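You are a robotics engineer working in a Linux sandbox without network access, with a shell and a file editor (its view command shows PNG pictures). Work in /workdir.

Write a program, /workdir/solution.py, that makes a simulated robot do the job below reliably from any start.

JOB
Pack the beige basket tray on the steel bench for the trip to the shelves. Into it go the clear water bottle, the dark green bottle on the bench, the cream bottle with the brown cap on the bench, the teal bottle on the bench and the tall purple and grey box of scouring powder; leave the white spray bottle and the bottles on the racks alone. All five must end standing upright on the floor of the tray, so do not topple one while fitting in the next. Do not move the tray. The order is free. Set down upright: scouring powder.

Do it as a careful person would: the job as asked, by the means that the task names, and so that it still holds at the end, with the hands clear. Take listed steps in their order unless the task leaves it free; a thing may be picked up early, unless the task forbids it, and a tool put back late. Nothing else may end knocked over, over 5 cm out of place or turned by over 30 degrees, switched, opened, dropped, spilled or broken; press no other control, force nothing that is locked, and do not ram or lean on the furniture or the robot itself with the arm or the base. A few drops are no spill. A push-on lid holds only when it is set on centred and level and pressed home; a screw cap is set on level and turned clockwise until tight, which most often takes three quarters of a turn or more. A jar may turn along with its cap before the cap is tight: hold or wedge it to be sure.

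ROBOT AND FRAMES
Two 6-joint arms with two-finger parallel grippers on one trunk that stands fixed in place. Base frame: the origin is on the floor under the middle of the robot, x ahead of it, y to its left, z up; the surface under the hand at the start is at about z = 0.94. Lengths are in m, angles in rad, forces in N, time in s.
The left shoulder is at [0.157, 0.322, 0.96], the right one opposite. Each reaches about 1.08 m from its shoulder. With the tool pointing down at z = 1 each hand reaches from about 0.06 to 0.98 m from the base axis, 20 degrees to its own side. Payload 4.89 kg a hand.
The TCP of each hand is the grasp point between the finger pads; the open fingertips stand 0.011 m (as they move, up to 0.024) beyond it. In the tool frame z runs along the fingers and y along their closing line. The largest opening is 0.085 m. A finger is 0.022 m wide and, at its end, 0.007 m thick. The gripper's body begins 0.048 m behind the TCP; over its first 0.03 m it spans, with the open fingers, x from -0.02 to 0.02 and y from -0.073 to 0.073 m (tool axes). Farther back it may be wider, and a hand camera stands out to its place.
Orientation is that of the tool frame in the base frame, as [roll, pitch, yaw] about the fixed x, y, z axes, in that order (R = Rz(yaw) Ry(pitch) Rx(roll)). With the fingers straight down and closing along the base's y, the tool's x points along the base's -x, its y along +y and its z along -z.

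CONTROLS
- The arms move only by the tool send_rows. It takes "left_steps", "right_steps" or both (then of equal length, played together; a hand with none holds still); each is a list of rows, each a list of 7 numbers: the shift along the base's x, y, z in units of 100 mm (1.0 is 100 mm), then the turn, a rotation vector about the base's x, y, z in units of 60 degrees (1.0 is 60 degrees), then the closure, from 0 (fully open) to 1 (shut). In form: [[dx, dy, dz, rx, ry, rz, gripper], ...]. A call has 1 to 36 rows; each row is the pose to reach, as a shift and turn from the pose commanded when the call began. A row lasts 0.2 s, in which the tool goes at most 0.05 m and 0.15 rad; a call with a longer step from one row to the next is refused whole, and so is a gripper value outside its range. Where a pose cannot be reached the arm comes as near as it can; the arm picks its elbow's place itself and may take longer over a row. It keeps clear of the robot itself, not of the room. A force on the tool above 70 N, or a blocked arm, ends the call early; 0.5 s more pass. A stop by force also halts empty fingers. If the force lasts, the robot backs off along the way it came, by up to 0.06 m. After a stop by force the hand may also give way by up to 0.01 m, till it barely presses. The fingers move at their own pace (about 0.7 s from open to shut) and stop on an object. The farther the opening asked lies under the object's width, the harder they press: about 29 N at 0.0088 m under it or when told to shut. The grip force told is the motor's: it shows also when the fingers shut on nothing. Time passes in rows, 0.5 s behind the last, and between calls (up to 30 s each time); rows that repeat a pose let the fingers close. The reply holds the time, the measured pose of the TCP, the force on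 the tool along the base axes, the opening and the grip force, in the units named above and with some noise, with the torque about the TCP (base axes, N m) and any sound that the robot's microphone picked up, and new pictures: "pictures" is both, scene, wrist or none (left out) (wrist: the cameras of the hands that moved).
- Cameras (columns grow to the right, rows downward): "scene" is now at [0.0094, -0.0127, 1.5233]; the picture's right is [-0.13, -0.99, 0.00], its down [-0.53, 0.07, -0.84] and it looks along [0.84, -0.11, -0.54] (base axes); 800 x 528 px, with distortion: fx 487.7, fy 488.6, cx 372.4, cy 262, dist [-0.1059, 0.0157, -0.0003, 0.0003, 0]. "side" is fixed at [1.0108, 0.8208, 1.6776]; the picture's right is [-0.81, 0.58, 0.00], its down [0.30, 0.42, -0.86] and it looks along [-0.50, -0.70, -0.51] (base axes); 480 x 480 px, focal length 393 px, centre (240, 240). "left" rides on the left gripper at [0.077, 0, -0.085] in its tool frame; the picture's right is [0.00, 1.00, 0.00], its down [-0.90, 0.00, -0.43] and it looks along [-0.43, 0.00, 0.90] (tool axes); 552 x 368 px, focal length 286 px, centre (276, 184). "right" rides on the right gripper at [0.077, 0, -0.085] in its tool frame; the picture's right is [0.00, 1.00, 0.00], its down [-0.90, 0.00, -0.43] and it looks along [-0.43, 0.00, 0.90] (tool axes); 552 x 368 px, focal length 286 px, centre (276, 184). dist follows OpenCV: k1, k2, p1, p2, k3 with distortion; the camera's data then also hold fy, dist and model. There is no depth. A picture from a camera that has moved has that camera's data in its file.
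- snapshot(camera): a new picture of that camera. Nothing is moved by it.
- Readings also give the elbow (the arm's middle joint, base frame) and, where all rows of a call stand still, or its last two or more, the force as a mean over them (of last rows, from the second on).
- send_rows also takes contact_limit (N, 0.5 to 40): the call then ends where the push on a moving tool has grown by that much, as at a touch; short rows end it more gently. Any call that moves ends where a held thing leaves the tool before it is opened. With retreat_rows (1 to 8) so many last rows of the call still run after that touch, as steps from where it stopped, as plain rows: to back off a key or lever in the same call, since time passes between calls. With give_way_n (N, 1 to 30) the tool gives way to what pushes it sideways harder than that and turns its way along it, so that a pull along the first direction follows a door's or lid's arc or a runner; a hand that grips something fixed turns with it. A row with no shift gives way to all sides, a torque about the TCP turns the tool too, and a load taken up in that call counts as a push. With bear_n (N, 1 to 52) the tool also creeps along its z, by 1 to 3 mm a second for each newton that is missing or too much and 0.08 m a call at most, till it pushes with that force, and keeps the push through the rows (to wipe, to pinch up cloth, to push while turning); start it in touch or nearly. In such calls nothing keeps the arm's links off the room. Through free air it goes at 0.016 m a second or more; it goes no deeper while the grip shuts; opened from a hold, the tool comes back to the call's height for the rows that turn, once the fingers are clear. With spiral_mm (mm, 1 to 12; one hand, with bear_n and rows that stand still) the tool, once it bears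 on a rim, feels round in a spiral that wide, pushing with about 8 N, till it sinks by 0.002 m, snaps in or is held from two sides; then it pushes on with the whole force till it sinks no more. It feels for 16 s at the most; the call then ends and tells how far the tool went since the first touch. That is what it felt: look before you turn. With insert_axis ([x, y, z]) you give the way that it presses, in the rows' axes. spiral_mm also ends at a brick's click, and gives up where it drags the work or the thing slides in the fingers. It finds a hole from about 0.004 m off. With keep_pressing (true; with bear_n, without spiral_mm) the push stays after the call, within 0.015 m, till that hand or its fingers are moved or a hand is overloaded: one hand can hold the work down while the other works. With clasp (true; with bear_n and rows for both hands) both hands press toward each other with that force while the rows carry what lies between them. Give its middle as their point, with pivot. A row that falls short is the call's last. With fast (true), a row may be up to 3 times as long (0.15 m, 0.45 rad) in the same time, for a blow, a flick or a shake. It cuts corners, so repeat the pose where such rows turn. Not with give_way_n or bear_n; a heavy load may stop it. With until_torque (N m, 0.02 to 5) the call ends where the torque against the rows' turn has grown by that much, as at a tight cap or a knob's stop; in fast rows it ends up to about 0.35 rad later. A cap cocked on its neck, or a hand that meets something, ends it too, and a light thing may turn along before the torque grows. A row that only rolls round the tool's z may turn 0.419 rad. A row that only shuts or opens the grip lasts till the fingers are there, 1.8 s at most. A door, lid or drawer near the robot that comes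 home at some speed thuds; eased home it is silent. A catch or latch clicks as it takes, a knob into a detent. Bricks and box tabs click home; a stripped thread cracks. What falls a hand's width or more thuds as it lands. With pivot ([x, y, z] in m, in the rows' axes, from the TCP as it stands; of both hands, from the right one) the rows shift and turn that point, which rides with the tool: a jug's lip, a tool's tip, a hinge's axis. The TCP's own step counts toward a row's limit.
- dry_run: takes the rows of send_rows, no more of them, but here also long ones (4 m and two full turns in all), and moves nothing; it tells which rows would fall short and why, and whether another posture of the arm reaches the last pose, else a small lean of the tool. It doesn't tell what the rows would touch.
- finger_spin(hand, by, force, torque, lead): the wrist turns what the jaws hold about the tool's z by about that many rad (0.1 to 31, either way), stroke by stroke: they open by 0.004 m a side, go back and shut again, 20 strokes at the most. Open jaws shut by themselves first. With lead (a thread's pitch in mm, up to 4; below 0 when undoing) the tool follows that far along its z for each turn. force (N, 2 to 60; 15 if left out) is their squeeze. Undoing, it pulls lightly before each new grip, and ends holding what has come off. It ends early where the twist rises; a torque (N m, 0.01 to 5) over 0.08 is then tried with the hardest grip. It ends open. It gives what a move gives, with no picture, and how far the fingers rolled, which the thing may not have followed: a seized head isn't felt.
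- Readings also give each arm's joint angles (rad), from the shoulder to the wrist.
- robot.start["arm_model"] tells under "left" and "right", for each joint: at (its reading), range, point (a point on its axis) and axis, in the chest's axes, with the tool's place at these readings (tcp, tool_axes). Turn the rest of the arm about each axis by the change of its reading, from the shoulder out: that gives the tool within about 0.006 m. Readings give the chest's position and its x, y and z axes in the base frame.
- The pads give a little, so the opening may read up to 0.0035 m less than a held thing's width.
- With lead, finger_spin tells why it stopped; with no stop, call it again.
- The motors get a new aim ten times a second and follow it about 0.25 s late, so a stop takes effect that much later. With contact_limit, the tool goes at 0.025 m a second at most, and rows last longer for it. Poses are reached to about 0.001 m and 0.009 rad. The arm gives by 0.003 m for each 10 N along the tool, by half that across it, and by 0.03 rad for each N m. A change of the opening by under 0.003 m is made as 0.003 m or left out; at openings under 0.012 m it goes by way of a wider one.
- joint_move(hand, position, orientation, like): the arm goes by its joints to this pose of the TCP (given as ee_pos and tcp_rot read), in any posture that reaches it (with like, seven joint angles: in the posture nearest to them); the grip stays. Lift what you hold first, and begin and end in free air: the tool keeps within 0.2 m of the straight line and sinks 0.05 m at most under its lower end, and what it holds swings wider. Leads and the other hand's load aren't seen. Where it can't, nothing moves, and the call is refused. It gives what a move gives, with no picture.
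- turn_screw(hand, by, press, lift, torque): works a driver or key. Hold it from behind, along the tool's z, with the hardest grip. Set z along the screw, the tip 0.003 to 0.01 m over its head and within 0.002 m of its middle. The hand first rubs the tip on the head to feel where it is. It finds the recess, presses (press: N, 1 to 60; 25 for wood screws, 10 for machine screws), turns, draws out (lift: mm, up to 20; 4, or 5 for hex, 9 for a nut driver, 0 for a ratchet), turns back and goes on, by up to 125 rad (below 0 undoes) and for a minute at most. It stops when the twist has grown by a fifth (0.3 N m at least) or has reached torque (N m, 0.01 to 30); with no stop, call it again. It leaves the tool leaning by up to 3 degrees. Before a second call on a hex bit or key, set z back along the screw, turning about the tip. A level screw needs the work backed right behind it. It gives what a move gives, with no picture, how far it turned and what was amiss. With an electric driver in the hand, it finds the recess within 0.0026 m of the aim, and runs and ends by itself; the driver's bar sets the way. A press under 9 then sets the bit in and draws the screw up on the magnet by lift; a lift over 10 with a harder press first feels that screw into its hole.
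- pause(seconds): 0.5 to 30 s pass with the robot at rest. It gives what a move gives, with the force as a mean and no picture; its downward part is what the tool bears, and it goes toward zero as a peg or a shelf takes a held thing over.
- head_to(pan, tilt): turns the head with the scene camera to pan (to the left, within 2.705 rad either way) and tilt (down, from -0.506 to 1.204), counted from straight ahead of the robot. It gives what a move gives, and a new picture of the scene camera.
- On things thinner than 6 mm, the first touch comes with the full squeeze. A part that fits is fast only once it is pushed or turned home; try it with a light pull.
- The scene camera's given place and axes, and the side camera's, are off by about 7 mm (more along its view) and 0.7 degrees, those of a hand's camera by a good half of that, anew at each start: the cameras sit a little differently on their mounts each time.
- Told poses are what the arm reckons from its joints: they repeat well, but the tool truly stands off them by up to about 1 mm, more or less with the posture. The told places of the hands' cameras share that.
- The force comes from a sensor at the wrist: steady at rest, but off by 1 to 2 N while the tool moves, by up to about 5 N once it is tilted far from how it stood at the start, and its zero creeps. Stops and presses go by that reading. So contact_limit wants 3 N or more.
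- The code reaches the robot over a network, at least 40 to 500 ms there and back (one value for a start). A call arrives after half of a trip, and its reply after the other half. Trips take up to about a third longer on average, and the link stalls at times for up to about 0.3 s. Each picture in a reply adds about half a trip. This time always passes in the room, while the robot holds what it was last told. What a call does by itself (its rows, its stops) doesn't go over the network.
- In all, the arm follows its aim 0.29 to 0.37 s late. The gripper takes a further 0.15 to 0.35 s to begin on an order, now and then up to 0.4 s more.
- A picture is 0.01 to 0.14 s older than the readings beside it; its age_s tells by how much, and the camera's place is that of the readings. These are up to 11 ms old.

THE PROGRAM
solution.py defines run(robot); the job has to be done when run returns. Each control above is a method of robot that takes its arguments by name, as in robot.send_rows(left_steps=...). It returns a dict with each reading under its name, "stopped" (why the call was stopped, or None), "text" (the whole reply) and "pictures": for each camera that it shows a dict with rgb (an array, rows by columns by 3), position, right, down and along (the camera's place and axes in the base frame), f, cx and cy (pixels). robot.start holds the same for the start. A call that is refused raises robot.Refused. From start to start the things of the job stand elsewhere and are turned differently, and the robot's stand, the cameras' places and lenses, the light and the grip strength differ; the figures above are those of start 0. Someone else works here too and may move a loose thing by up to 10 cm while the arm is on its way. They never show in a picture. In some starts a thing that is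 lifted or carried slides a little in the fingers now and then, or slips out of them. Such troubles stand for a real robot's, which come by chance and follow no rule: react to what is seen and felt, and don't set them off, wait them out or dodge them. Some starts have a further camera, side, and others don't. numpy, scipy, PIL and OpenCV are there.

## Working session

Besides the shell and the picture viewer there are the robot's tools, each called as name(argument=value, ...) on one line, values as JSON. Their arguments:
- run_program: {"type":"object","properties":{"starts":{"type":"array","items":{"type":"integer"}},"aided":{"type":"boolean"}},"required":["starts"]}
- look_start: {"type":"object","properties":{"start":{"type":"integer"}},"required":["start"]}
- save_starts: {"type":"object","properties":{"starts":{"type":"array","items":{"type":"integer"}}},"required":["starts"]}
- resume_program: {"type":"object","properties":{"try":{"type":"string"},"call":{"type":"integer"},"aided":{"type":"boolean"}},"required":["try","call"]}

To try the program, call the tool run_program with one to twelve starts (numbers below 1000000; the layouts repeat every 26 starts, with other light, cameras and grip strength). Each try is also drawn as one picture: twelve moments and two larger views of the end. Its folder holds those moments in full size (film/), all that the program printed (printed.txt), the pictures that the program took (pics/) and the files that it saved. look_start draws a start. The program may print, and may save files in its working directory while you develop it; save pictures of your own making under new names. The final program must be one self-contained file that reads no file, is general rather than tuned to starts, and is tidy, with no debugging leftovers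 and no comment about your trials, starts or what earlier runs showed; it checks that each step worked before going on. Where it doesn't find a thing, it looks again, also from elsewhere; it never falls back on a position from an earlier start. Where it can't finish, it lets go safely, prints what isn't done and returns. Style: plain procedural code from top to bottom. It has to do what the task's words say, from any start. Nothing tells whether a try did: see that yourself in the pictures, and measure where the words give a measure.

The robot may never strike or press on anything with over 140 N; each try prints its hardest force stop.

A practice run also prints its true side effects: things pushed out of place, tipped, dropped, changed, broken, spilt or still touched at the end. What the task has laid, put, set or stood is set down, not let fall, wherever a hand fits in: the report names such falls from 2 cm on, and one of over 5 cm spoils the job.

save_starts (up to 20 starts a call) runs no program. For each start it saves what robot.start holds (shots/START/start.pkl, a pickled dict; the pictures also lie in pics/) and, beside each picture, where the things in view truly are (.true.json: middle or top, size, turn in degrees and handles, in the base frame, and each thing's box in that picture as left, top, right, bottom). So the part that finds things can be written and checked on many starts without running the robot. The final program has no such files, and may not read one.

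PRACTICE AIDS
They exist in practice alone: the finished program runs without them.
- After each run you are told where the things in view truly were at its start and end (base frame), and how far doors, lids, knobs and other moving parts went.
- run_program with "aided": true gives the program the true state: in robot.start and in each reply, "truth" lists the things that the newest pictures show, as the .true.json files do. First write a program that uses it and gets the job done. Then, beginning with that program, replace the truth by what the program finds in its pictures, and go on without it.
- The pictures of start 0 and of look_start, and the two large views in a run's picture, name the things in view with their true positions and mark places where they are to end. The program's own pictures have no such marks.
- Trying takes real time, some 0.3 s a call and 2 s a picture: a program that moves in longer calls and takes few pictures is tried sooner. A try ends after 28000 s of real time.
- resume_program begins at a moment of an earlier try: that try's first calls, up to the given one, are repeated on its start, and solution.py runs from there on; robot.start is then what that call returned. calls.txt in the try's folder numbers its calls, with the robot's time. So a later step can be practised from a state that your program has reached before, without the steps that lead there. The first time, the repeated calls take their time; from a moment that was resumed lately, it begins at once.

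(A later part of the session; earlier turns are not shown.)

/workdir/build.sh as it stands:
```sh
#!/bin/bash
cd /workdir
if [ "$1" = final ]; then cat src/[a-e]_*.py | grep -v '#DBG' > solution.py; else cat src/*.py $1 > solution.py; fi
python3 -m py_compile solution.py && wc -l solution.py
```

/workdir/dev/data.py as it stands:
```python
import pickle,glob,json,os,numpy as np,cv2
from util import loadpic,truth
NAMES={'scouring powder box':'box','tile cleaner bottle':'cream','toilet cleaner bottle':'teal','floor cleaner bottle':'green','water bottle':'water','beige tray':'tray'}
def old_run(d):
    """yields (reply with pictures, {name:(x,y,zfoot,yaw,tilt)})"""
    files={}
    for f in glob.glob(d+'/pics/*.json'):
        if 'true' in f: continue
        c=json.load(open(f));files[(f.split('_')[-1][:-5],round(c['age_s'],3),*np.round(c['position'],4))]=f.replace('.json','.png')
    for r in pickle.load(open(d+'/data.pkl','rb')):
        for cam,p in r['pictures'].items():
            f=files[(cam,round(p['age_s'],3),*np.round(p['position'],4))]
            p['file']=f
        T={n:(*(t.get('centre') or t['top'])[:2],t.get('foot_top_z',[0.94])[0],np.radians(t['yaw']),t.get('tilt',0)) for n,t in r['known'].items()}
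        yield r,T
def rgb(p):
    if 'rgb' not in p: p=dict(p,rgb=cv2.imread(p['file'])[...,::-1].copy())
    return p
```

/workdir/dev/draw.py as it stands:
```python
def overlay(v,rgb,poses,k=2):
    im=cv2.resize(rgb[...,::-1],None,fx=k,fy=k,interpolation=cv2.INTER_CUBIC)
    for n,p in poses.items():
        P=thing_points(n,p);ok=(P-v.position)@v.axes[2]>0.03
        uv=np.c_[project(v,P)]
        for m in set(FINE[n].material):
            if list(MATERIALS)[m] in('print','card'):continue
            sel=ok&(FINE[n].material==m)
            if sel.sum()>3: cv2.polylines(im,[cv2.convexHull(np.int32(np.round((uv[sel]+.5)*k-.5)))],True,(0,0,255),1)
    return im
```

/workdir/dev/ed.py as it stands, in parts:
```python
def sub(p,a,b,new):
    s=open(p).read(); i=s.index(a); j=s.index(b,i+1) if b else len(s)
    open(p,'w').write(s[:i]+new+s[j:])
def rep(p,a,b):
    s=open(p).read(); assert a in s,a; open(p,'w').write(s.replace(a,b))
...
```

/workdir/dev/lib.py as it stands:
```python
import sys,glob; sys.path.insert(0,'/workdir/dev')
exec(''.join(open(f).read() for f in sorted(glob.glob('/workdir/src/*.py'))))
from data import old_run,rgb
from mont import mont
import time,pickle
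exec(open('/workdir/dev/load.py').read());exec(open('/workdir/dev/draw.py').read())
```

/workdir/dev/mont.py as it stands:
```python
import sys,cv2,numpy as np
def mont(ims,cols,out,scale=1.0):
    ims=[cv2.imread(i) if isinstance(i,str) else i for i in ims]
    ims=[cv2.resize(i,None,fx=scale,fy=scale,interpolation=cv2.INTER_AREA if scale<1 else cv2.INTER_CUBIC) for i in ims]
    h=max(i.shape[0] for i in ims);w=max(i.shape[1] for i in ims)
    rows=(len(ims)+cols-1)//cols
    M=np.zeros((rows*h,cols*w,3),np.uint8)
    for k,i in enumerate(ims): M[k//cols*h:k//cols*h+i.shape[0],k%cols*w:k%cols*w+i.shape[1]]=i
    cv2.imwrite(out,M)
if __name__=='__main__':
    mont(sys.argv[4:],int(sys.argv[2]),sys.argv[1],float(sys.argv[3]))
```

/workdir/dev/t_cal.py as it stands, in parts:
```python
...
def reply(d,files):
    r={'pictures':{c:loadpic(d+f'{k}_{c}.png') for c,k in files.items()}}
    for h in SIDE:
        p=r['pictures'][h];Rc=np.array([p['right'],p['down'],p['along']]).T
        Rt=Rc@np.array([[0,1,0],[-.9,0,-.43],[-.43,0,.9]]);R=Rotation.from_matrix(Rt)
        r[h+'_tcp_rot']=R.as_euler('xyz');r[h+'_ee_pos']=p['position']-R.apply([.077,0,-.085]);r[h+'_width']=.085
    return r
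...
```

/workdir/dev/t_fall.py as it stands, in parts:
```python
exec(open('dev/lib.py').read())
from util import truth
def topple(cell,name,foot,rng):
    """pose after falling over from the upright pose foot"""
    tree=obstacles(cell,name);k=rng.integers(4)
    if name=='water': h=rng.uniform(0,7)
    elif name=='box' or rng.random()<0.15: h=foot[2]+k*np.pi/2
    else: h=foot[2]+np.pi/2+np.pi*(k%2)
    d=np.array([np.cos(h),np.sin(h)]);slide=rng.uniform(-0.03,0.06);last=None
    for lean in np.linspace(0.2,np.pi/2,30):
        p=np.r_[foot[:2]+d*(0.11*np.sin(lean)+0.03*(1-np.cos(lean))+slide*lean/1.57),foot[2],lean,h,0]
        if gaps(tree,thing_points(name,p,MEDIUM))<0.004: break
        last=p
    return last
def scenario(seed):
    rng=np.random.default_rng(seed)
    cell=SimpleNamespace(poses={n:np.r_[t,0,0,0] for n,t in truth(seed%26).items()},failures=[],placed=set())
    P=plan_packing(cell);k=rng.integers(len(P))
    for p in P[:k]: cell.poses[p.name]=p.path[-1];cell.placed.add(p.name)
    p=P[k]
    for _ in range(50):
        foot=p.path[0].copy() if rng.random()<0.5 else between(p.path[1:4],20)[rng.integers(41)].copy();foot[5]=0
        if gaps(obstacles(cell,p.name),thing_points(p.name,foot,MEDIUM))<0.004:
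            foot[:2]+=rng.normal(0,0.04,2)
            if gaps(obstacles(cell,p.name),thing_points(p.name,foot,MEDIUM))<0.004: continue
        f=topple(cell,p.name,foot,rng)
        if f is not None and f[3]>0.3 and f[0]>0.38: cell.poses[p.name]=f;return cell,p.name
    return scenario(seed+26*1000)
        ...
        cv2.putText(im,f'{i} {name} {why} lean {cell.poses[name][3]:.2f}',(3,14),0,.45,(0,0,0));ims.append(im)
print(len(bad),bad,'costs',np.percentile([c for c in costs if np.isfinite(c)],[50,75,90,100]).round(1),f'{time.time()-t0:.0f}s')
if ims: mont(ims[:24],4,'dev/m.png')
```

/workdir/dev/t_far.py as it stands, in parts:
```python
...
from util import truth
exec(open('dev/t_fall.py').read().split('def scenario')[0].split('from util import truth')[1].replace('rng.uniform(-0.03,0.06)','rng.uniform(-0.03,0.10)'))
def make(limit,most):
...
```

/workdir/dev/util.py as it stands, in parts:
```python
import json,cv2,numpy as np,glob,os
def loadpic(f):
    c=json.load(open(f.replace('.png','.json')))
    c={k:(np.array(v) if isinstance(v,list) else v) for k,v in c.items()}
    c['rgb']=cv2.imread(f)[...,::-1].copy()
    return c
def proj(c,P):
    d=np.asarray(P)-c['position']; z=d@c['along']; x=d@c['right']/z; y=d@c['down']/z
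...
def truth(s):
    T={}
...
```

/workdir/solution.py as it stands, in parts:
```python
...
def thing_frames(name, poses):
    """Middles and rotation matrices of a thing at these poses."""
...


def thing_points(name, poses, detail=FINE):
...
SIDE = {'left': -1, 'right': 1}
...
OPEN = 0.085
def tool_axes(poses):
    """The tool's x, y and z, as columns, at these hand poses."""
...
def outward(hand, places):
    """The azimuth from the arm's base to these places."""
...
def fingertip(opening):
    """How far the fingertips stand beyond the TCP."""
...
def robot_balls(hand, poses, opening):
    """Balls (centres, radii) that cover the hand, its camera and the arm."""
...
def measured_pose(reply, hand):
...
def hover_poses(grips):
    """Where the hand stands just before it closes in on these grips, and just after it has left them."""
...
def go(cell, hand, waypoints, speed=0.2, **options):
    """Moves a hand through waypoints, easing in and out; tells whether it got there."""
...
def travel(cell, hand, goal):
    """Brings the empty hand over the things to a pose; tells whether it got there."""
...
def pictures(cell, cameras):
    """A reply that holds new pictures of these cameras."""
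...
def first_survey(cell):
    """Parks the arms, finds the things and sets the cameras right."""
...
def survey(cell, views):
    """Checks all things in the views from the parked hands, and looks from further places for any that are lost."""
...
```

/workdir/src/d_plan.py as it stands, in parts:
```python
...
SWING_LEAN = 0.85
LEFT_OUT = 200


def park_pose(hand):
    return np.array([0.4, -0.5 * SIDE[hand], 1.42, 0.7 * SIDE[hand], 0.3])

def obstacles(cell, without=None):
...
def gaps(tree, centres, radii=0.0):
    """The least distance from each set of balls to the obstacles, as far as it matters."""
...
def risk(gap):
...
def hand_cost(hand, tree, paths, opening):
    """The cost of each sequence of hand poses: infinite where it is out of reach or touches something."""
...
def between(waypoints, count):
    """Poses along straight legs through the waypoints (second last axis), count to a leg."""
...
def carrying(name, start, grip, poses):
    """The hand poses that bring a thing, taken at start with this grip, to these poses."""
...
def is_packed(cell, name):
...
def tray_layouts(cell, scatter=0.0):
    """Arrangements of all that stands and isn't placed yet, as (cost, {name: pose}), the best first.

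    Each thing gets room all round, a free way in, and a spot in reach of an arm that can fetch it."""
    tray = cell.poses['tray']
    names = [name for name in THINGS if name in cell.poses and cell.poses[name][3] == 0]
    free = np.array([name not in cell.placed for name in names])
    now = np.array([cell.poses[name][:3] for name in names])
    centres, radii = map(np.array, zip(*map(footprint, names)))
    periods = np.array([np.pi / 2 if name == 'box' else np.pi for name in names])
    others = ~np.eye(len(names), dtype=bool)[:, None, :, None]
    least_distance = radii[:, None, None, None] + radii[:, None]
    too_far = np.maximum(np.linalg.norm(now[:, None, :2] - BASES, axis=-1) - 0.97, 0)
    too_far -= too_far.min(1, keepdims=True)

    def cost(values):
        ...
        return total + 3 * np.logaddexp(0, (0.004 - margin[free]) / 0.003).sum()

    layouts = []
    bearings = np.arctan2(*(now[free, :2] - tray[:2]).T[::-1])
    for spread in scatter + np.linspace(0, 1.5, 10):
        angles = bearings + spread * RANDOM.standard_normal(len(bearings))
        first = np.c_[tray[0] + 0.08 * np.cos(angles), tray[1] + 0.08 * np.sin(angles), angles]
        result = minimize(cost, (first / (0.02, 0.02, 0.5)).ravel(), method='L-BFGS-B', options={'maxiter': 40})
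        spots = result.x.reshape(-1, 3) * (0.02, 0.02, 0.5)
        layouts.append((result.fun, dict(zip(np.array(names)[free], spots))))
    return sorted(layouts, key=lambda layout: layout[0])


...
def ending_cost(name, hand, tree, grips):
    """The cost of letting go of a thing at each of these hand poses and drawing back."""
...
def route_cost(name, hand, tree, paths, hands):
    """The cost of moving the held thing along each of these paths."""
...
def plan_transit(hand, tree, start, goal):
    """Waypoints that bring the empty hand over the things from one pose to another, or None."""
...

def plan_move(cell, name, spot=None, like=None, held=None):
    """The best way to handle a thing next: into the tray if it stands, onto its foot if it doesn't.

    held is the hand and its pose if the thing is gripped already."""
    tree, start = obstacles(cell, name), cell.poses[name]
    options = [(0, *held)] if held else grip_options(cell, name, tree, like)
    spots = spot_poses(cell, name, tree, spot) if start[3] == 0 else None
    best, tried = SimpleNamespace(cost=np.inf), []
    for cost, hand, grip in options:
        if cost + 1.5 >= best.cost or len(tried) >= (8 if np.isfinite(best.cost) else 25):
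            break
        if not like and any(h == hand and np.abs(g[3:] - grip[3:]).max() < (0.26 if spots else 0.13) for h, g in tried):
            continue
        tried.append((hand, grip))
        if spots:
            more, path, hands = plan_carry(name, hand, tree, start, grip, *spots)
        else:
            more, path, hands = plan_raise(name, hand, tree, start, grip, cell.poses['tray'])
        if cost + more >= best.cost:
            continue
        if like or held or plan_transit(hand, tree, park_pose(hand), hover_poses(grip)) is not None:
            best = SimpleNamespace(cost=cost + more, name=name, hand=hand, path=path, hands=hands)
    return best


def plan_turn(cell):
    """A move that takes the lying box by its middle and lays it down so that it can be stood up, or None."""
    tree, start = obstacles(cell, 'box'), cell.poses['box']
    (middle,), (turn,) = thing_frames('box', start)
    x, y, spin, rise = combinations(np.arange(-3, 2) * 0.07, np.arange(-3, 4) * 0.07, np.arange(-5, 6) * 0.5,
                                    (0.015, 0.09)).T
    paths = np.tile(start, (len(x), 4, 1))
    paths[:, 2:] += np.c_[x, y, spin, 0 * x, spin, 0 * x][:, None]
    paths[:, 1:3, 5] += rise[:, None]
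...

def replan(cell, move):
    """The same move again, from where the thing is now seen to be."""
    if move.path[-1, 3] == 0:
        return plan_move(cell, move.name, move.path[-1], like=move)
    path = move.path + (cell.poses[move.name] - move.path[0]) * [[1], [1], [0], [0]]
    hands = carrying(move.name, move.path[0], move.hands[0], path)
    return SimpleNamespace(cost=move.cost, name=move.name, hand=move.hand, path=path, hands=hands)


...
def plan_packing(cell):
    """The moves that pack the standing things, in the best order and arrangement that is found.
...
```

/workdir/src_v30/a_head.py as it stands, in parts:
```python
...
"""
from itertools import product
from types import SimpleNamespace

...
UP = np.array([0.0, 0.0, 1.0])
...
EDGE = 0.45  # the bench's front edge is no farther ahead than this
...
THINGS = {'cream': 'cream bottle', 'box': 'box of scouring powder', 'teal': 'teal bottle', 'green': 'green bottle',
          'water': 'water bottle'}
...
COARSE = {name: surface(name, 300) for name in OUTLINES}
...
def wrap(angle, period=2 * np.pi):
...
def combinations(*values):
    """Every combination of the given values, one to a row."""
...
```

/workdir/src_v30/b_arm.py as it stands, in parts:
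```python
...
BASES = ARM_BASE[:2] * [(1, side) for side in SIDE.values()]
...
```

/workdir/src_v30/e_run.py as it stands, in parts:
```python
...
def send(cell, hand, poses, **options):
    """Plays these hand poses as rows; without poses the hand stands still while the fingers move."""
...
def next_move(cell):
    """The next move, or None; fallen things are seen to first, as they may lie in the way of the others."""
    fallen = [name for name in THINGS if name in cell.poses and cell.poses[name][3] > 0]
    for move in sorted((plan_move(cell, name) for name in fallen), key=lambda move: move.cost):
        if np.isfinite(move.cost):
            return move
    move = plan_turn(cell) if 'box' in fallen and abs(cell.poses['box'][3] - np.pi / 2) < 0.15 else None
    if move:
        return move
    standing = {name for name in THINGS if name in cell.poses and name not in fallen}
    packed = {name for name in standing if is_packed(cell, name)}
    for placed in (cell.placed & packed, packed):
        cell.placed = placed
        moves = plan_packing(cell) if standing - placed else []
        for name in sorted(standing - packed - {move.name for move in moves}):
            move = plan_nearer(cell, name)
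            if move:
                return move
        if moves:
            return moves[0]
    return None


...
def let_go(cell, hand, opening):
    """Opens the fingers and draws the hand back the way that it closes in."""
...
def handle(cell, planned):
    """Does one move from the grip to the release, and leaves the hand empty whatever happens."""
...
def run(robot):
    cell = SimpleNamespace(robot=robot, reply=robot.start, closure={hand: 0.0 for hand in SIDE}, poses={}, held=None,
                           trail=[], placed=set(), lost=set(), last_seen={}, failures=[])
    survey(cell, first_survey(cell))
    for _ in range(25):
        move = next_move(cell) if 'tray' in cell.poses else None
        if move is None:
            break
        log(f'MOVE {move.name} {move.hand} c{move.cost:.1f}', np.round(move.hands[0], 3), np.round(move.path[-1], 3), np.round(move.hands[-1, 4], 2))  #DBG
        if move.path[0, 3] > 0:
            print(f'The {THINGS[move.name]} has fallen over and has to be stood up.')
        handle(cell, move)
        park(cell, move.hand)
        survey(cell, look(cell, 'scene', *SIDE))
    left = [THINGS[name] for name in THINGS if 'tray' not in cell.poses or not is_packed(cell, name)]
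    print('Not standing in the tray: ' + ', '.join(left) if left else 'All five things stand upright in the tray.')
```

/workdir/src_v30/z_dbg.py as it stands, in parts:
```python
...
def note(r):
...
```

```bash
cd /workdir; cat dev/h_drop.py; echo ------; cat dev/h_box.py; echo -----; cat dev/ed.py; cat dev/pics.py; grep -h -A6 "MOVE cream" runs/027_start230/log.txt | head -30 | cut -c1-170
```

```text
# practice harness: lets things fall on purpose
HR = SimpleNamespace(rng=None, left=2)
real_carry = carry
def carry(cell, move, poses, speed):
    if HR.rng is None: HR.rng = np.random.default_rng(int(cell.robot.start['pictures']['scene']['f'] * 1000) + SEED); HR.turn = HR.rng.integers(0, 4); HR.n = 0
    if speed != 0.1 or HR.left == 0: return real_carry(cell, move, poses, speed)
    HR.n += 1
    if HR.n <= HR.turn: return real_carry(cell, move, poses, speed)
    HR.left -= 1; HR.turn = HR.n + HR.rng.integers(1, 3)
    path = between(np.array(poses), 8); hand = move.hand
    margin = tray_margin(cell.poses['tray'], path[:, None, :3])
    mode = HR.rng.choice(MODES)
    if mode == 'rim':
        k = max(2, int(np.argmax(margin > HR.rng.uniform(-0.06, 0.015))))
        real_carry(cell, move, path[:k], speed)
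    else:
        k = max(2, int(HR.rng.uniform(0, 0.7) * np.argmax(margin > -0.05)))
        real_carry(cell, move, path[:k], speed)
        here = measured_pose(cell.reply, hand)
        go(cell, hand, [here + (0, 0, -0.06, 0, 0.5 * (1 if here[4] < 0.35 and HR.rng.random() < 0.6 else -1))], 0.1)
    log('DROP', move.name, mode)
    cell.closure[hand] = 0.0; send(cell, hand, None)
    here = measured_pose(cell.reply, hand)
    go(cell, hand, [here + (0, 0, 0.04, 0, 0)], 0.1)
    set_fingers(cell, hand, 0)
    return False
SEED, MODES = 0, ['rim', 'tilt']
------


# practice harness: lets the box fall once
HR = SimpleNamespace(rng=None, left=1)
real_carry = carry
def carry(cell, move, poses, speed):
    if HR.rng is None: HR.rng = np.random.default_rng(int(cell.robot.start['pictures']['scene']['f'] * 1000))
    if speed != 0.1 or HR.left == 0 or move.name != 'box': return real_carry(cell, move, poses, speed)
    HR.left -= 1
    hand = move.hand
    here = measured_pose(cell.reply, hand)
    go(cell, hand, [here + (0, 0, -0.04, 0, -0.55)], 0.1)
    log('DROP', move.name)
    cell.closure[hand] = 0.0; send(cell, hand, None)
    here = measured_pose(cell.reply, hand)
    go(cell, hand, [here + (0, 0, 0.04, 0, 0)], 0.1)
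    set_fingers(cell, hand, 0)
    return False
real_next = next_move
def next_move(cell):
    if HR.left == 0 and is_packed(cell, 'box'): return None
    return real_next(cell)
-----
def sub(p,a,b,new):
    s=open(p).read(); i=s.index(a); j=s.index(b,i+1) if b else len(s)
    open(p,'w').write(s[:i]+new+s[j:])
def rep(p,a,b):
    s=open(p).read(); assert a in s,a; open(p,'w').write(s.replace(a,b))
A,B,C,D,E,Z=['/workdir/src/'+n+'.py' for n in 'a_head b_arm c_see d_plan e_run z_dbg'.split()]
import sys,glob,cv2,pickle,json; sys.path.insert(0,'dev')
from mont import mont
ims=[]
for f in sys.argv[2:]:
    im=cv2.resize(cv2.imread(f),(552,368)); cv2.putText(im,f.split('/')[-1],(5,20),0,.6,(0,255,255),2); ims.append(im)
mont(ims,int(sys.argv[1]),'dev/m.png')
MOVE cream left c4.7 [0.944 0.05  1.161 0.108 1.   ] [ 0.86  -0.    -1.511  0.     0.     0.   ] 1.0
    t=35.7 left n=20 [0.886 0.044 1.234] [ 0  0  0 -3  5] w=0.085 F=[-2.6, 0.4, -3.2] 
  look ['left', 'scene'] tray q0.66/1.00 cream q0.64/0.37 box q0.63/0.39 teal q0.77/0.96 green q0.80/1.00 water q0.00/0.00
    shown cream q0.70/0.36 top 0.80
   refit cream [  5.  -0. -62.   0.   0.   0.]
   err tray -1,-0,-0 | cream 4,0,-4 | box -1,1,-2 | teal -3,0,0 | green -3,0,-2 | water -1,1,0
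    t=39.2 left n=3 [0.89  0.044 1.234] [ 0  0  0  5 -2] w=0.085 F=[-2.6, 0.4, -3.0] 
--
MOVE cream left c2.9 [ 0.855  0.003  1.163 -0.483  0.7  ] [ 0.707 -0.041 -0.845  0.     0.     0.003] 0.7
    t=88.3 left n=19 [0.814 0.024 1.252] [ 0  0  0  0 -9] w=0.085 F=[-1.7, 0.2, -1.7] 
  look ['left', 'scene'] tray q0.70/0.96 cream q0.73/0.82 box q0.76/1.00 teal q0.76/0.96 green q0.81/1.00 water q0.83/0.16
    shown cream q0.83/0.82 top 0.92
   refit cream [  1.   3. 108.   0.   0.   0.]
   err tray -1,-0,-0 | cream 1,-1,3 | box -1,1,-2 | teal -3,0,0 | green -3,0,-2 | water -1,1,0
    t=92.0 left n=3 [0.816 0.026 1.252] [ 1  0  0 -3  3] w=0.085 F=[-1.7, 0.4, -1.5] 
--
MOVE cream left c1.7 [ 0.855  0.007  1.163 -0.479  0.7  ] [ 0.716 -0.031  1.649  0.     0.     0.003] 0.7
    t=123.2 left n=19 [0.815 0.028 1.251] [ 0  0  0 -4 -9] w=0.085 F=[-1.4, 0.3, -1.5] 
  look ['left', 'scene'] tray q0.70/0.96 box q0.76/1.00 teal q0.77/0.96 green q0.81/1.00 water q0.83/0.19 cream q0.79/0.82
    shown cream q0.82/0.82 top 0.90
   refit cream [ 2. -1. -1.  0.  0.  0.]
   err tray -1,-0,-0 | box -1,1,-2 | teal -3,0,0 | green -3,0,-2 | water -1,1,0 | cream 1,-1,2
    t=126.9 left n=3 [0.817 0.027 1.252] [0 0 0 5 5] w=0.085 F=[-1.8, 0.5, -1.8] 
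```

```bash
cd /workdir; cp solution.py final_v30.py; cat > dev/h_drag.py <<'E'


# practice harness: presses on a lying bottle and draws it
def run(robot):
    cell = SimpleNamespace(robot=robot, reply=robot.start, closure={hand: 0.0 for hand in SIDE}, poses={}, held=None,
                           trail=[], placed=set(), lost=set(), last_seen={}, failures=[])
    robot.start = pictures(cell, ('scene', *SIDE))
    survey(cell, first_survey(cell))
    print({n: np.round(p, 3) for n, p in cell.poses.items()})
    name, hand, opening = 'cream', 'right', 0.03
    start = cell.poses[name]
    (middle,), (turn,) = thing_frames(name, start)
    top = thing_points(name, start)[:, 2].max()
    press = np.r_[middle[:2] - 0.04 * turn[:2, 2], top + 0.011 * np.sin(0.6), outward(hand, start), 0.6]
    press[:3] -= fingertip(opening) * tool_axes(press)[:, 2]
    cell.closure[hand] = 1 - opening / OPEN
    print('travel', travel(cell, hand, hover_poses(press)), np.round(press, 3))
    def show(tag):
        r = robot.snapshot(camera='scene'); note(r); t = TRUTH['cream']
        print(tag, np.round(cell.reply[hand + '_ee_pos'], 4), cell.reply[hand + '_force'], cell.reply['stopped'], t.get('centre'), t.get('yaw'), t.get('tilt'))
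    show('hover')
    go(cell, hand, [press + (0, 0, 0.015, 0, 0)], 0.06); show('above')
    go(cell, hand, [press - (0, 0, 0.02, 0, 0)], 0.025, contact_limit=6); show('touch')
    for k in range(2):
        go(cell, hand, [measured_pose(cell.reply, hand) + (-0.04, 0, 0, 0, 0)], 0.04); show('plain')
    for k in range(2):
        go(cell, hand, [measured_pose(cell.reply, hand) + (0, -0.04, 0, 0, 0)], 0.04, bear_n=12, insert_axis=[0, 0, -1]); show('bear')
    go(cell, hand, [hover_poses(measured_pose(cell.reply, hand))], 0.06); show('off')
E
./build.sh dev/h_drag.py
```

```text
1357 solution.py
```

resume_program(try="030_start257", call=16, aided=true)

```text
start 257: the program ran to its end; ended at 161 s after 37 calls; force stops 0; side effects: spare tile cleaner tipped; spare tile cleaner was dropped, not set down; picture: runs/031_start257/film.png
truly, at the start (base frame, m): scouring powder box middle [0.91, 0.406, 1.04], turned -27.0 degrees; beige tray top [0.541, 0.106, 0.943], turned 63.0 degrees; tile cleaner bottle middle [0.861, -0.115, 1.051], turned -5.0 degrees; toilet cleaner bottle middle [0.651, -0.248, 1.051], turned -170.0 degrees; floor cleaner bottle middle [0.515, -0.437, 1.051], turned 20.0 degrees; water bottle middle [0.42, 0.487, 1.046], turned 31.0 degrees; lid middle [0.42, 0.487, 1.15], turned 31.0 degrees; bottle cap middle [0.651, -0.248, 1.156], turned -170.0 degrees; bottle cap middle [0.515, -0.437, 1.156], turned 20.0 degrees; basket tray middle [0.541, 0.106, 0.978], turned 63.0 degrees; bottle cap middle [0.861, -0.115, 1.156], turned -5.0 degrees
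truly, at the end (base frame, m): scouring powder box middle [0.91, 0.406, 1.04], turned -27.0 degrees; beige tray top [0.541, 0.106, 0.943], turned 63.0 degrees; tile cleaner bottle middle [0.983, -0.263, 0.966], turned 82.0 degrees; toilet cleaner bottle middle [0.651, -0.248, 1.051], turned -170.0 degrees; floor cleaner bottle middle [0.494, -0.449, 1.051], turned 15.0 degrees; water bottle middle [0.42, 0.487, 1.046], turned 31.0 degrees; bottle cap middle [0.651, -0.248, 1.156], turned -170.0 degrees; microfibre cloth middle [0.776, -0.531, 0.958], its own corners [[0.812, -0.412, 0.944], [0.87, -0.559, 0.943], [0.71, -0.602, 0.943], [0.723, -0.508, 0.972]], 33% lying open; lid middle [0.42, 0.487, 1.15], turned 31.0 degrees; rubber stamp middle [1.05, -0.385, 0.979], turned -80.0 degrees; bottle cap middle [1.087, -0.277, 0.964], turned 82.0 degrees; printer switch middle [1.073, -0.145, 1.019], turned to 8.0 degrees (shut 8.0, open -8.0); index card middle [1.055, -0.51, 0.941], turned -88.0 degrees; print key middle [1.073, -0.08, 1.021], slid to -0.0 (shut 0.0, open 0.003); bottle cap middle [0.494, -0.449, 1.156], turned 15.0 degrees; label printer middle [1.103, -0.11, 0.977], turned -90.0 degrees
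truly, parts that move: printer switch turns from 8 (shut) to -8 (open) degrees: 8 at the start, 8 to 8 on the way, 8 at the end; print key slides from 0 (shut) to 3 (open) mm: -0 at the start, -0 to -0 on the way, -0 at the end; printer lid turns from 0 (shut) to 100 (open) degrees: -0 at the start, -0 to -0 on the way, -0 at the end; price checker switch turns from 8 (shut) to -8 (open) degrees: 8 at the start, 8 to 8 on the way, 8 at the end
{'tray': array([0.543, 0.106, 1.087, 0.   , 0.   , 0.   ]), 'box': array([0.911, 0.404, 1.139, 0.   , 0.   , 0.   ]), 'teal': array([ 0.652, -0.248,  0.183,  0.   ,  0.   ,  0.   ]), 'green': array([ 0.517, -0.437,  0.355,  0.   ,  0.   ,  0.   ]), 'water': array([0.421, 0.486, 0.049, 0.   , 0.   , 0.   ]), 'cream': array([ 0.984, -0.269,  7.462,  1.612,  5.905,  0.   ])}
travel True [ 0.934 -0.256  1.024  0.162  0.6  ]
hover [ 0.8951 -0.263   1.1161] [-0.5, 0.1, -1.3] None [0.984, -0.268, 0.966] 69.0 91
above [ 0.9337 -0.2557  1.0388] [-0.1, 0.3, -1.4] None [0.984, -0.268, 0.966] 69.0 91
touch [ 0.9335 -0.2562  1.0177] [-0.5, 0.2, -0.6] stopped in row 9 (right hand): the force on the tool changed by as much as was asked; the commanded pose now lies on the row's line, as far along as the tool got [0.984, -0.268, 0.966] 69.0 91
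plain [ 0.8936 -0.2563  1.0182] [1.6, 0.5, 0.7] None [0.98, -0.266, 0.966] 71.0 91
plain [ 0.8537 -0.2562  1.0173] [0.7, 0.1, -1.4] None [0.974, -0.262, 0.966] 74.0 91
bear [ 0.8527 -0.294   1.0038] [-2.8, 3.4, 5.7] None [0.979, -0.269, 0.969] 79.0 91
bear [ 0.8546 -0.3032  1.0033] [-0.7, 0.6, -1.9] stopped in row 4 (right hand): the arm was blocked (forearm on something outside); the commanded pose is now the measured one [0.983, -0.263, 0.966] 82.0 91
off [ 0.8138 -0.3096  1.093 ] [0.0, -0.1, -1.9] None [0.983, -0.263, 0.966] 82.0 91
```

```bash
cd /workdir; python3 - <<'E'
exec(open('dev/ed.py').read())
sub('dev/h_drag.py',"    for k in range(2):\n        go(cell, hand, [measured_pose(cell.reply, hand) + (-0.04","    go(cell, hand, [hover_poses",
"""    for step, force in (((-0.04, 0), 8), ((-0.03, 0.02), 14), ((0, 0.05), 14), ((0, 0.04), 22)):
        shares = np.clip(np.linspace(-0.6, 1, 16), 0, 1)
        send(cell, hand, measured_pose(cell.reply, hand) + shares[:, None] * (*step, 0, 0, 0), bear_n=force, insert_axis=[0, 0, -1]); show(f'bear {force}')
""")
E
./build.sh dev/h_drag.py
```

```text
1356 solution.py
```

resume_program(try="030_start257", call=16, aided=true)

```text
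start 257: the program ran to its end; ended at 160 s after 37 calls; force stops 0; side effects: spare toilet cleaner tipped; spare tile cleaner tipped; spare tile cleaner was dropped, not set down; picture: runs/032_start257/film.png
truly, at the start (base frame, m): scouring powder box middle [0.91, 0.406, 1.04], turned -27.0 degrees; beige tray top [0.541, 0.106, 0.943], turned 63.0 degrees; tile cleaner bottle middle [0.861, -0.115, 1.051], turned -5.0 degrees; toilet cleaner bottle middle [0.651, -0.248, 1.051], turned -170.0 degrees; floor cleaner bottle middle [0.515, -0.437, 1.051], turned 20.0 degrees; water bottle middle [0.42, 0.487, 1.046], turned 31.0 degrees; lid middle [0.42, 0.487, 1.15], turned 31.0 degrees; bottle cap middle [0.651, -0.248, 1.156], turned -170.0 degrees; bottle cap middle [0.515, -0.437, 1.156], turned 20.0 degrees; basket tray middle [0.541, 0.106, 0.978], turned 63.0 degrees; bottle cap middle [0.861, -0.115, 1.156], turned -5.0 degrees
truly, at the end (base frame, m): scouring powder box middle [0.91, 0.406, 1.04], turned -27.0 degrees; beige tray top [0.534, 0.12, 0.943], turned 61.0 degrees; tile cleaner bottle middle [0.92, -0.206, 0.966], turned 72.0 degrees; toilet cleaner bottle middle [0.654, -0.108, 0.964], turned 164.0 degrees; floor cleaner bottle middle [0.515, -0.437, 1.051], turned 20.0 degrees; water bottle middle [0.42, 0.487, 1.046], turned 31.0 degrees; bottle cap middle [1.02, -0.239, 0.964], turned 72.0 degrees; printer switch middle [1.073, -0.145, 1.019], turned to 8.0 degrees (shut 8.0, open -8.0); lid middle [0.42, 0.487, 1.15], turned 31.0 degrees; bottle cap middle [0.682, -0.008, 0.961], turned 164.0 degrees; print key middle [1.073, -0.08, 1.021], slid to -0.0 (shut 0.0, open 0.003); label printer middle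 [1.103, -0.11, 0.977], turned -90.0 degrees; rubber stamp middle [1.05, -0.385, 0.979], turned -80.0 degrees; printer lid middle [1.173, -0.11, 1.022], turned to -0.0 degrees (shut 0.0, open 100.0); microfibre cloth middle [0.776, -0.531, 0.958], its own corners [[0.812, -0.412, 0.944], [0.87, -0.559, 0.943], [0.71, -0.602, 0.943], [0.723, -0.508, 0.972]], 33% lying open; bottle cap middle [0.515, -0.437, 1.156], turned 20.0 degrees
truly, parts that move: printer switch turns from 8 (shut) to -8 (open) degrees: 8 at the start, 8 to 8 on the way, 8 at the end; print key slides from 0 (shut) to 3 (open) mm: -0 at the start, -0 to -0 on the way, -0 at the end; printer lid turns from 0 (shut) to 100 (open) degrees: -0 at the start, -0 to -0 on the way, -0 at the end; price checker switch turns from 8 (shut) to -8 (open) degrees: 8 at the start, 8 to 8 on the way, 8 at the end
{'tray': array([0.544, 0.106, 1.09 , 0.   , 0.   , 0.   ]), 'box': array([0.912, 0.407, 1.092, 0.   , 0.   , 0.   ]), 'teal': array([ 0.652, -0.248,  0.188,  0.   ,  0.   ,  0.   ]), 'green': array([ 0.518, -0.437,  0.36 ,  0.   ,  0.   ,  0.   ]), 'water': array([0.421, 0.486, 0.097, 0.   , 0.   , 0.   ]), 'cream': array([ 0.986, -0.269,  7.454,  1.61 ,  5.899,  0.   ])}
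travel True [ 0.935 -0.256  1.023  0.162  0.6  ]
hover [ 0.8968 -0.2626  1.1165] [-0.8, 0.8, -1.6] None [0.984, -0.268, 0.966] 69.0 91
above [ 0.9355 -0.2557  1.0384] [-0.9, 0.2, -1.8] None [0.984, -0.268, 0.966] 69.0 91
touch [ 0.9357 -0.2556  1.0174] [-0.3, 0.2, -0.9] stopped in row 8 (right hand): the force on the tool changed by as much as was asked; the commanded pose now lies on the row's line, as far along as the tool got [0.984, -0.268, 0.966] 69.0 91
bear 8 [ 0.8967 -0.2556  1.0175] [4.2, 0.8, 8.8] None [0.95, -0.266, 0.966] 73.0 91
bear 14 [ 0.8665 -0.2373  1.0165] [5.9, -2.5, 14.7] None [0.922, -0.253, 0.966] 73.0 91
bear 14 [ 0.8652 -0.1891  1.0167] [-0.8, -6.7, 12.8] None [0.92, -0.207, 0.966] 72.0 91
bear 22 [ 0.8654 -0.1879  1.0175] [-0.6, -0.2, 1.5] stopped in row 7 (right hand): the held thing left the tool; the commanded pose is now the measured one [0.92, -0.206, 0.966] 72.0 91
off [ 0.8256 -0.1943  1.1089] [-0.7, 0.4, -2.7] None [0.92, -0.206, 0.966] 72.0 91
```

```bash
cd /workdir; cat > dev/t_tmp.py <<'E'
exec(open('dev/lib.py').read())
P={'teal':np.r_[0.651,-0.248,0.17,0,0,0],'green':np.r_[0.515,-0.437,0.35,0,0,0]}
for p in [(0.935,-0.256,1.017),(0.897,-0.256,1.017),(0.8665,-0.237,1.017),(0.865,-0.21,1.017),(0.865,-0.189,1.017),(0.853,-0.256,1.017),(0.853,-0.294,1.004),(0.8546,-0.303,1.003)]:
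    out=[]
    for n in P:
        t=cKDTree(thing_points(n,P[n]));c,r=robot_balls('right',np.r_[p,0.162,0.6],0.03);d=t.query(c)[0]-r
        out.append(f'{n} {d.min()*1000:.0f} ball {d.argmin()}')
    print(p,out)
E
python3 dev/t_tmp.py; cp final_v30.py solution.py
```

```text
(0.935, -0.256, 1.017) ['teal -9 ball 44', 'green 7 ball 35']
(0.897, -0.256, 1.017) ['teal -32 ball 44', 'green 6 ball 36']
(0.8665, -0.237, 1.017) ['teal -46 ball 43', 'green 5 ball 36']
(0.865, -0.21, 1.017) ['teal -43 ball 43', 'green 16 ball 36']
(0.865, -0.189, 1.017) ['teal -39 ball 42', 'green 27 ball 36']
(0.853, -0.256, 1.017) ['teal -32 ball 45', 'green -2 ball 37']
(0.853, -0.294, 1.004) ['teal 1 ball 45', 'green -17 ball 37']
(0.8546, -0.303, 1.003) ['teal 9 ball 45', 'green -17 ball 37']
```

View /workdir/runs/032_start257/film.png

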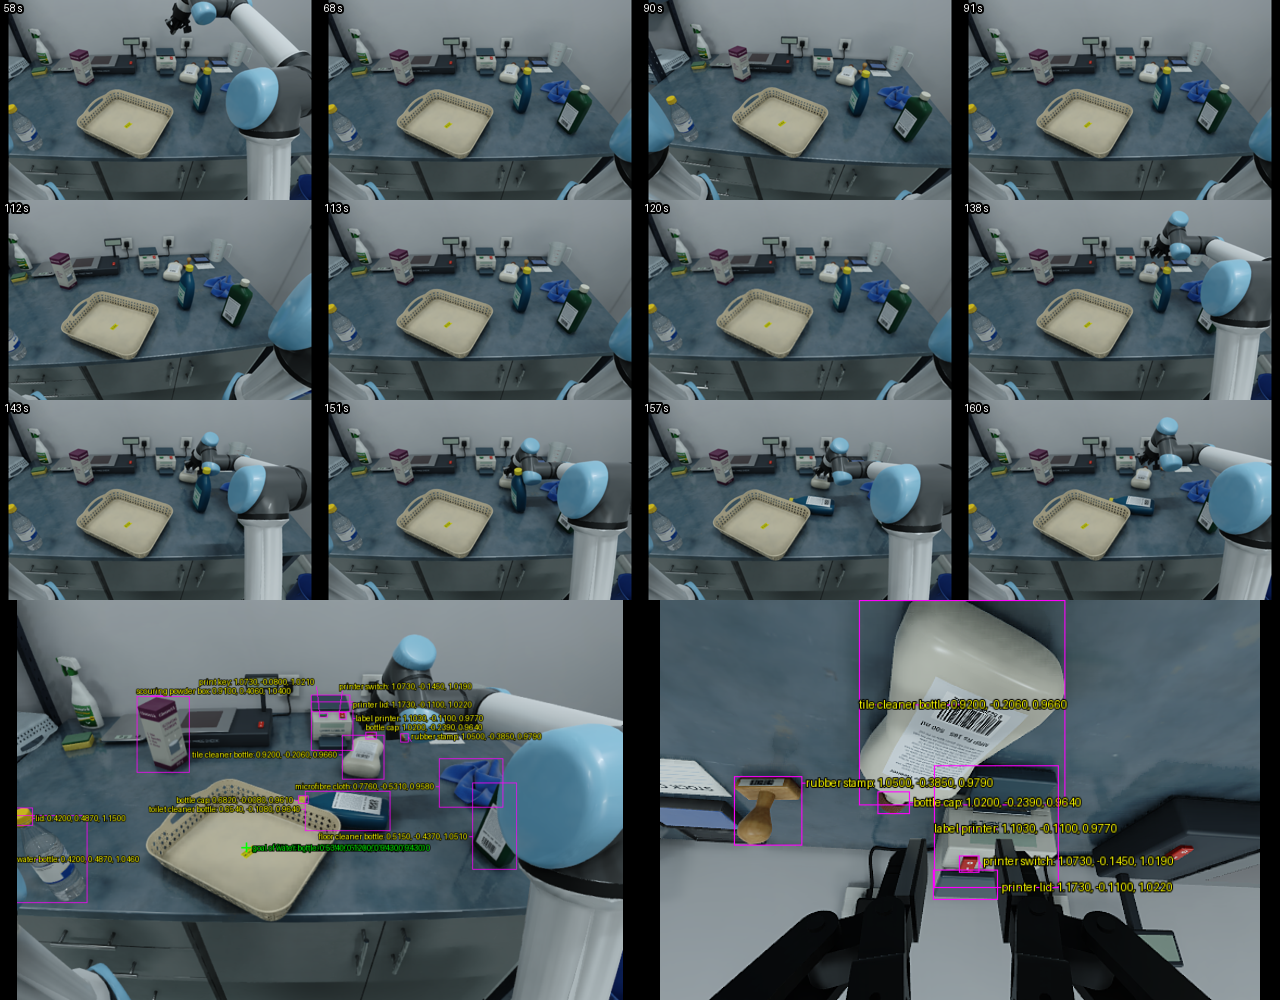

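```bash
cd /workdir; python3 - <<'E'
exec(open('dev/ed.py').read())
rep(A,"from itertools import product\n","from collections import namedtuple\n")
rep(D,"LEFT_OUT = 200\n","""LEFT_OUT = 200
DRAG_OPENING = 0.03
# path holds the thing's poses and hands the hand's; a dragged thing is drawn along under the fingertips, not gripped.
Move = namedtuple('Move', 'cost name hand path hands dragged', defaults=(None, None, None, None, False))
""")
rep(D,"best, tried = SimpleNamespace(cost=np.inf), []","best, tried = Move(np.inf), []")
rep(D,"best = SimpleNamespace(cost=cost + more, name=name, hand=hand, path=path, hands=hands)","best = Move(cost + more, name, hand, path, hands)")
sub(D,"def plan_turn(cell):","def replan(",'''def middle_grips(name, pose, hand):
    """For either way round: hand poses that grip a lying thing by its middle, and how awkward each is."""
    (middle,), (turn,) = thing_frames(name, pose)
    for azimuth in outward(hand, pose) + wrap(pose[4] + np.array([0, np.pi]) - outward(hand, pose)):
        along, azimuths, tilts = combinations((-0.035, -0.01, 0.015), azimuth, np.arange(-3, 4) * 0.2).T
        grips = np.c_[middle + along[:, None] * turn[:, 2] + 0.018 * UP, azimuths, tilts]
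        yield grips, tilts ** 2 + 40 * np.abs(along + 0.01)


def top_presses(name, pose, hand):
    """For a few azimuths: hand poses whose fingertips bear on a lying thing, and how awkward each is."""
    (middle,), (turn,) = thing_frames(name, pose)
    top = thing_points(name, pose)[:, 2].max()
    for azimuth in outward(hand, pose) + np.array([0, -0.5, 0.5]):
        along, azimuths, tilts = combinations((-0.07, -0.045, -0.02, 0.01), azimuth, np.arange(9) * 0.1).T
        presses = np.c_[middle[:2] + along[:, None] * turn[:2, 2], top + 0.011 * np.sin(tilts), azimuths, tilts]
        presses[:, :3] -= fingertip(DRAG_OPENING) * tool_axes(presses)[..., 2]
        yield presses, 2 * tilts + 40 * np.abs(along + 0.02)


def shift_paths(name, tree, start, spins, rises):
    """Ways to another place for a lying thing, and their costs; its top should end where a hand gets at it."""
    x, y, spin, rise = combinations(np.arange(-3, 2) * 0.07, np.arange(-3, 4) * 0.07, spins, rises).T
    paths = np.tile(start, (len(x), 4, 1))
    paths[:, 2:] += np.c_[x, y, spin, 0 * x, spin, 0 * x][:, None]
    paths[:, 1:3, 5] += rise[:, None]
    wrists = paths[:, 3, :2] + 0.25 * np.c_[np.cos(paths[:, 3, 4]), np.sin(paths[:, 3, 4])]
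    reach = np.linalg.norm(wrists[:, None] - BASES, axis=-1).min(1)
    costs = 10 * np.hypot(x, y) + 0.3 * np.abs(spin) + 20 * rise + 12 * np.abs(reach - 0.55)
    costs += risk(gaps(tree, thing_points(name, paths[:, 3], COARSE)))
    usable = np.isfinite(costs) & (paths[:, 3, 0] > EDGE + 0.04) & (paths[:, 3, 0] < 0.94)
    return paths[usable], costs[usable]


def plan_shift(cell, name, dragged):
    """A move that lays a lying thing where it can be stood up, or None; only a gripped one is lifted and turned."""
    tree, start = obstacles(cell, name), cell.poses[name]
    holds, opening, spins, rises = (top_presses, DRAG_OPENING, 0, 0) if dragged else (
        middle_grips, OPEN, np.arange(-5, 6) * 0.5, (0.015, 0.09))
    paths, costs = shift_paths(name, tree, start, spins, rises)
    options, tried = [], []
    for hand in SIDE:
        for poses, cost in holds(name, start, hand):
            cost += hand_cost(hand, tree, between(np.stack([hover_poses(poses), poses], 1), 4), opening)
            hold = poses[cost.argmin()]
            if len(paths) and np.isfinite(cost.min()) and is_in_reach(hand, tree, hold):
                hands = carrying(name, start, hold, paths)
                total = cost.min() + costs + ending_cost(name, hand, tree, hands[:, 3])
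                total += route_cost(name, hand, tree, between(paths[:, 1:3], 10)[:, 1:], between(hands[:, 1:3], 10))
                options += [Move(total[k], name, hand, paths[k], hands[k], dragged)
                            for k in np.flatnonzero(np.isfinite(total))]
    for move in sorted(options, key=lambda move: move.cost):
        if len(tried) < 15 and all((np.abs(move.path[3] - end)[:3] > (0.1, 0.1, 0.6)).any() for end in tried):
            tried.append(move.path[3])
            if plan_move(SimpleNamespace(poses={**cell.poses, name: move.path[3]}, failures=[]), name).cost < 20:
                return move
    return None


''')
rep(D,"""    hands = carrying(move.name, move.path[0], move.hands[0], path)
    return SimpleNamespace(cost=move.cost, name=move.name, hand=move.hand, path=path, hands=hands)
""","""    return move._replace(path=path, hands=carrying(move.name, move.path[0], move.hands[0], path))
""")
rep(D,"if like or held or plan_transit(hand, tree, park_pose(hand), hover_poses(grip)) is not None:","if like or held or is_in_reach(hand, tree, grip):")
rep(D,"def plan_move(cell,",'''def is_in_reach(hand, tree, grip):
    """Whether the parked hand has a way to where it closes in on this grip."""
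    return plan_transit(hand, tree, park_pose(hand), hover_poses(grip)) is not None


def plan_move(cell,''')
rep(D,'''    """Arrangements of all that stands and isn't placed yet, as (cost, {name: pose}), the best first.

    Each thing gets room all round, a free way in, and a spot in reach of an arm that can fetch it."""
    tray = cell.poses['tray']
    names = [name for name in THINGS if name in cell.poses and cell.poses[name][3] == 0]
''','''    """Arrangements of all that stands and isn't placed yet, as (cost, {name: pose}), the best first.

    Each thing gets room all round, a free way in, and a spot in reach of an arm that can fetch it.
    Room is kept for the fallen things too."""
    tray = cell.poses['tray']
    names = [name for name in THINGS if name in cell.poses]
''')
rep(D,'''        spots = result.x.reshape(-1, 3) * (0.02, 0.02, 0.5)
        layouts.append((result.fun, dict(zip(np.array(names)[free], spots))))
''','''        spots = zip(np.array(names)[free], result.x.reshape(-1, 3) * (0.02, 0.02, 0.5))
        layouts.append((result.fun, {name: spot for name, spot in spots if cell.poses[name][3] == 0}))
''')
rep(E,'''    move = plan_turn(cell) if 'box' in fallen and abs(cell.poses['box'][3] - np.pi / 2) < 0.15 else None
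    if move:
        return move
''','''    for name, dragged in (('box', False), ('box', True), ('cream', True), ('teal', True), ('green', True)):
        is_flat = name in fallen and abs(cell.poses[name][3] - np.pi / 2) < 0.15
        move = plan_shift(cell, name, dragged) if is_flat and cell.dragged.count(name) < 3 else None
        if move:
            return move
''')
rep(E,"def run(robot):",'''def drag(cell, move):
    """Bears on a lying thing with the fingertips and draws it over the bench; it has to be found anew afterwards."""
    hand, press = move.hand, move.hands[0]
    cell.dragged.append(move.name)
    cell.closure[hand] = 1 - DRAG_OPENING / OPEN
    if not travel(cell, hand, hover_poses(press)):
        return
    if not go(cell, hand, [press + (0, 0, 0.015, 0, 0), press - (0, 0, 0.02, 0, 0)], 0.025, contact_limit=6):
        here = measured_pose(cell.reply, hand)
        if np.linalg.norm(here[:3] - press[:3]) < 0.014:
            shares = np.maximum(np.linspace(-0.2, 1, 36), 0)[:, None]
            send(cell, hand, here + shares * (move.hands[-1] - press), bear_n=12, insert_axis=[0, 0, -1])
    let_go(cell, hand, DRAG_OPENING)
    cell.last_seen[move.name] = cell.poses.pop(move.name)


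def run(robot):''')
rep(E,"last_seen={}, failures=[])","last_seen={}, failures=[], dragged=[])")
rep(E,"        handle(cell, move)\n","        if move.dragged:\n            drag(cell, move)\n        else:\n            handle(cell, move)\n")
E
cat > dev/t_far2.py <<'E'
exec(open('dev/lib.py').read())
from util import truth
exec(open('dev/t_fall.py').read().split('def scenario')[0].split('from util import truth')[1].replace('rng.uniform(-0.03,0.06)','rng.uniform(-0.03,0.10)'))
if sys.argv[1]=='make':
    S=[]
    for s in range(26):
        cell=SimpleNamespace(poses={n:np.r_[t,0,0,0] for n,t in truth(s).items()},failures=[],placed=set())
        for p in plan_packing(cell):
            if p.path[0,0]>0.74:
                for k in range(2):
                    rng=np.random.default_rng([s,k,list(THINGS).index(p.name)])
                    foot=p.path[0].copy();f=topple(cell,p.name,foot,rng)
                    if f is None or f[3]<0.3 or thing_points(p.name,f)[:,0].max()>1.15: continue
                    c=SimpleNamespace(poses={**cell.poses,p.name:f},failures=[],placed=set(cell.placed),dragged=[])
                    if not np.isfinite(plan_move(c,p.name).cost): S.append((s,str(p.name),c))
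            cell.poses[p.name]=p.path[-1];cell.placed.add(p.name)
    pickle.dump(S,open('dev/far.pkl','wb'));print(len(S));sys.exit()
S=pickle.load(open('dev/far.pkl','rb'))
for i,(s,name,c) in enumerate(S):
    if (i%2!=int(sys.argv[1])) if len(sys.argv)==2 else str(i) not in sys.argv[2:]: continue
    t0=time.time();f=c.poses[name].copy();out=[]
    for _ in range(12):
        m=next_move(c)
        if m is None: break
        kind='drag' if m.dragged else 'turn' if m.path[-1,3]>0 else 'raise' if m.path[0,3]>0 else ''
        out.append(f'{kind} {m.name}'.strip()+(f'{np.round(m.path[-1,:2]-m.path[0,:2],2)}{m.hand[0]}{m.cost:.0f}' if kind in('drag','turn') else ''))
        if m.dragged: c.dragged.append(m.name)
        c.poses[m.name]=m.path[-1]
        if not kind: c.placed.add(m.name)
    print(i,s,'OK ' if all(is_packed(c,n) for n in THINGS) else 'BAD',name,np.round(f[[0,1,3]],2),round(wrap(f[4]),1),', '.join(out),f'{time.time()-t0:.0f}s',flush=True)
E
OMP_NUM_THREADS=1 timeout 500 python3 dev/t_far2.py make
```

```text
57
```

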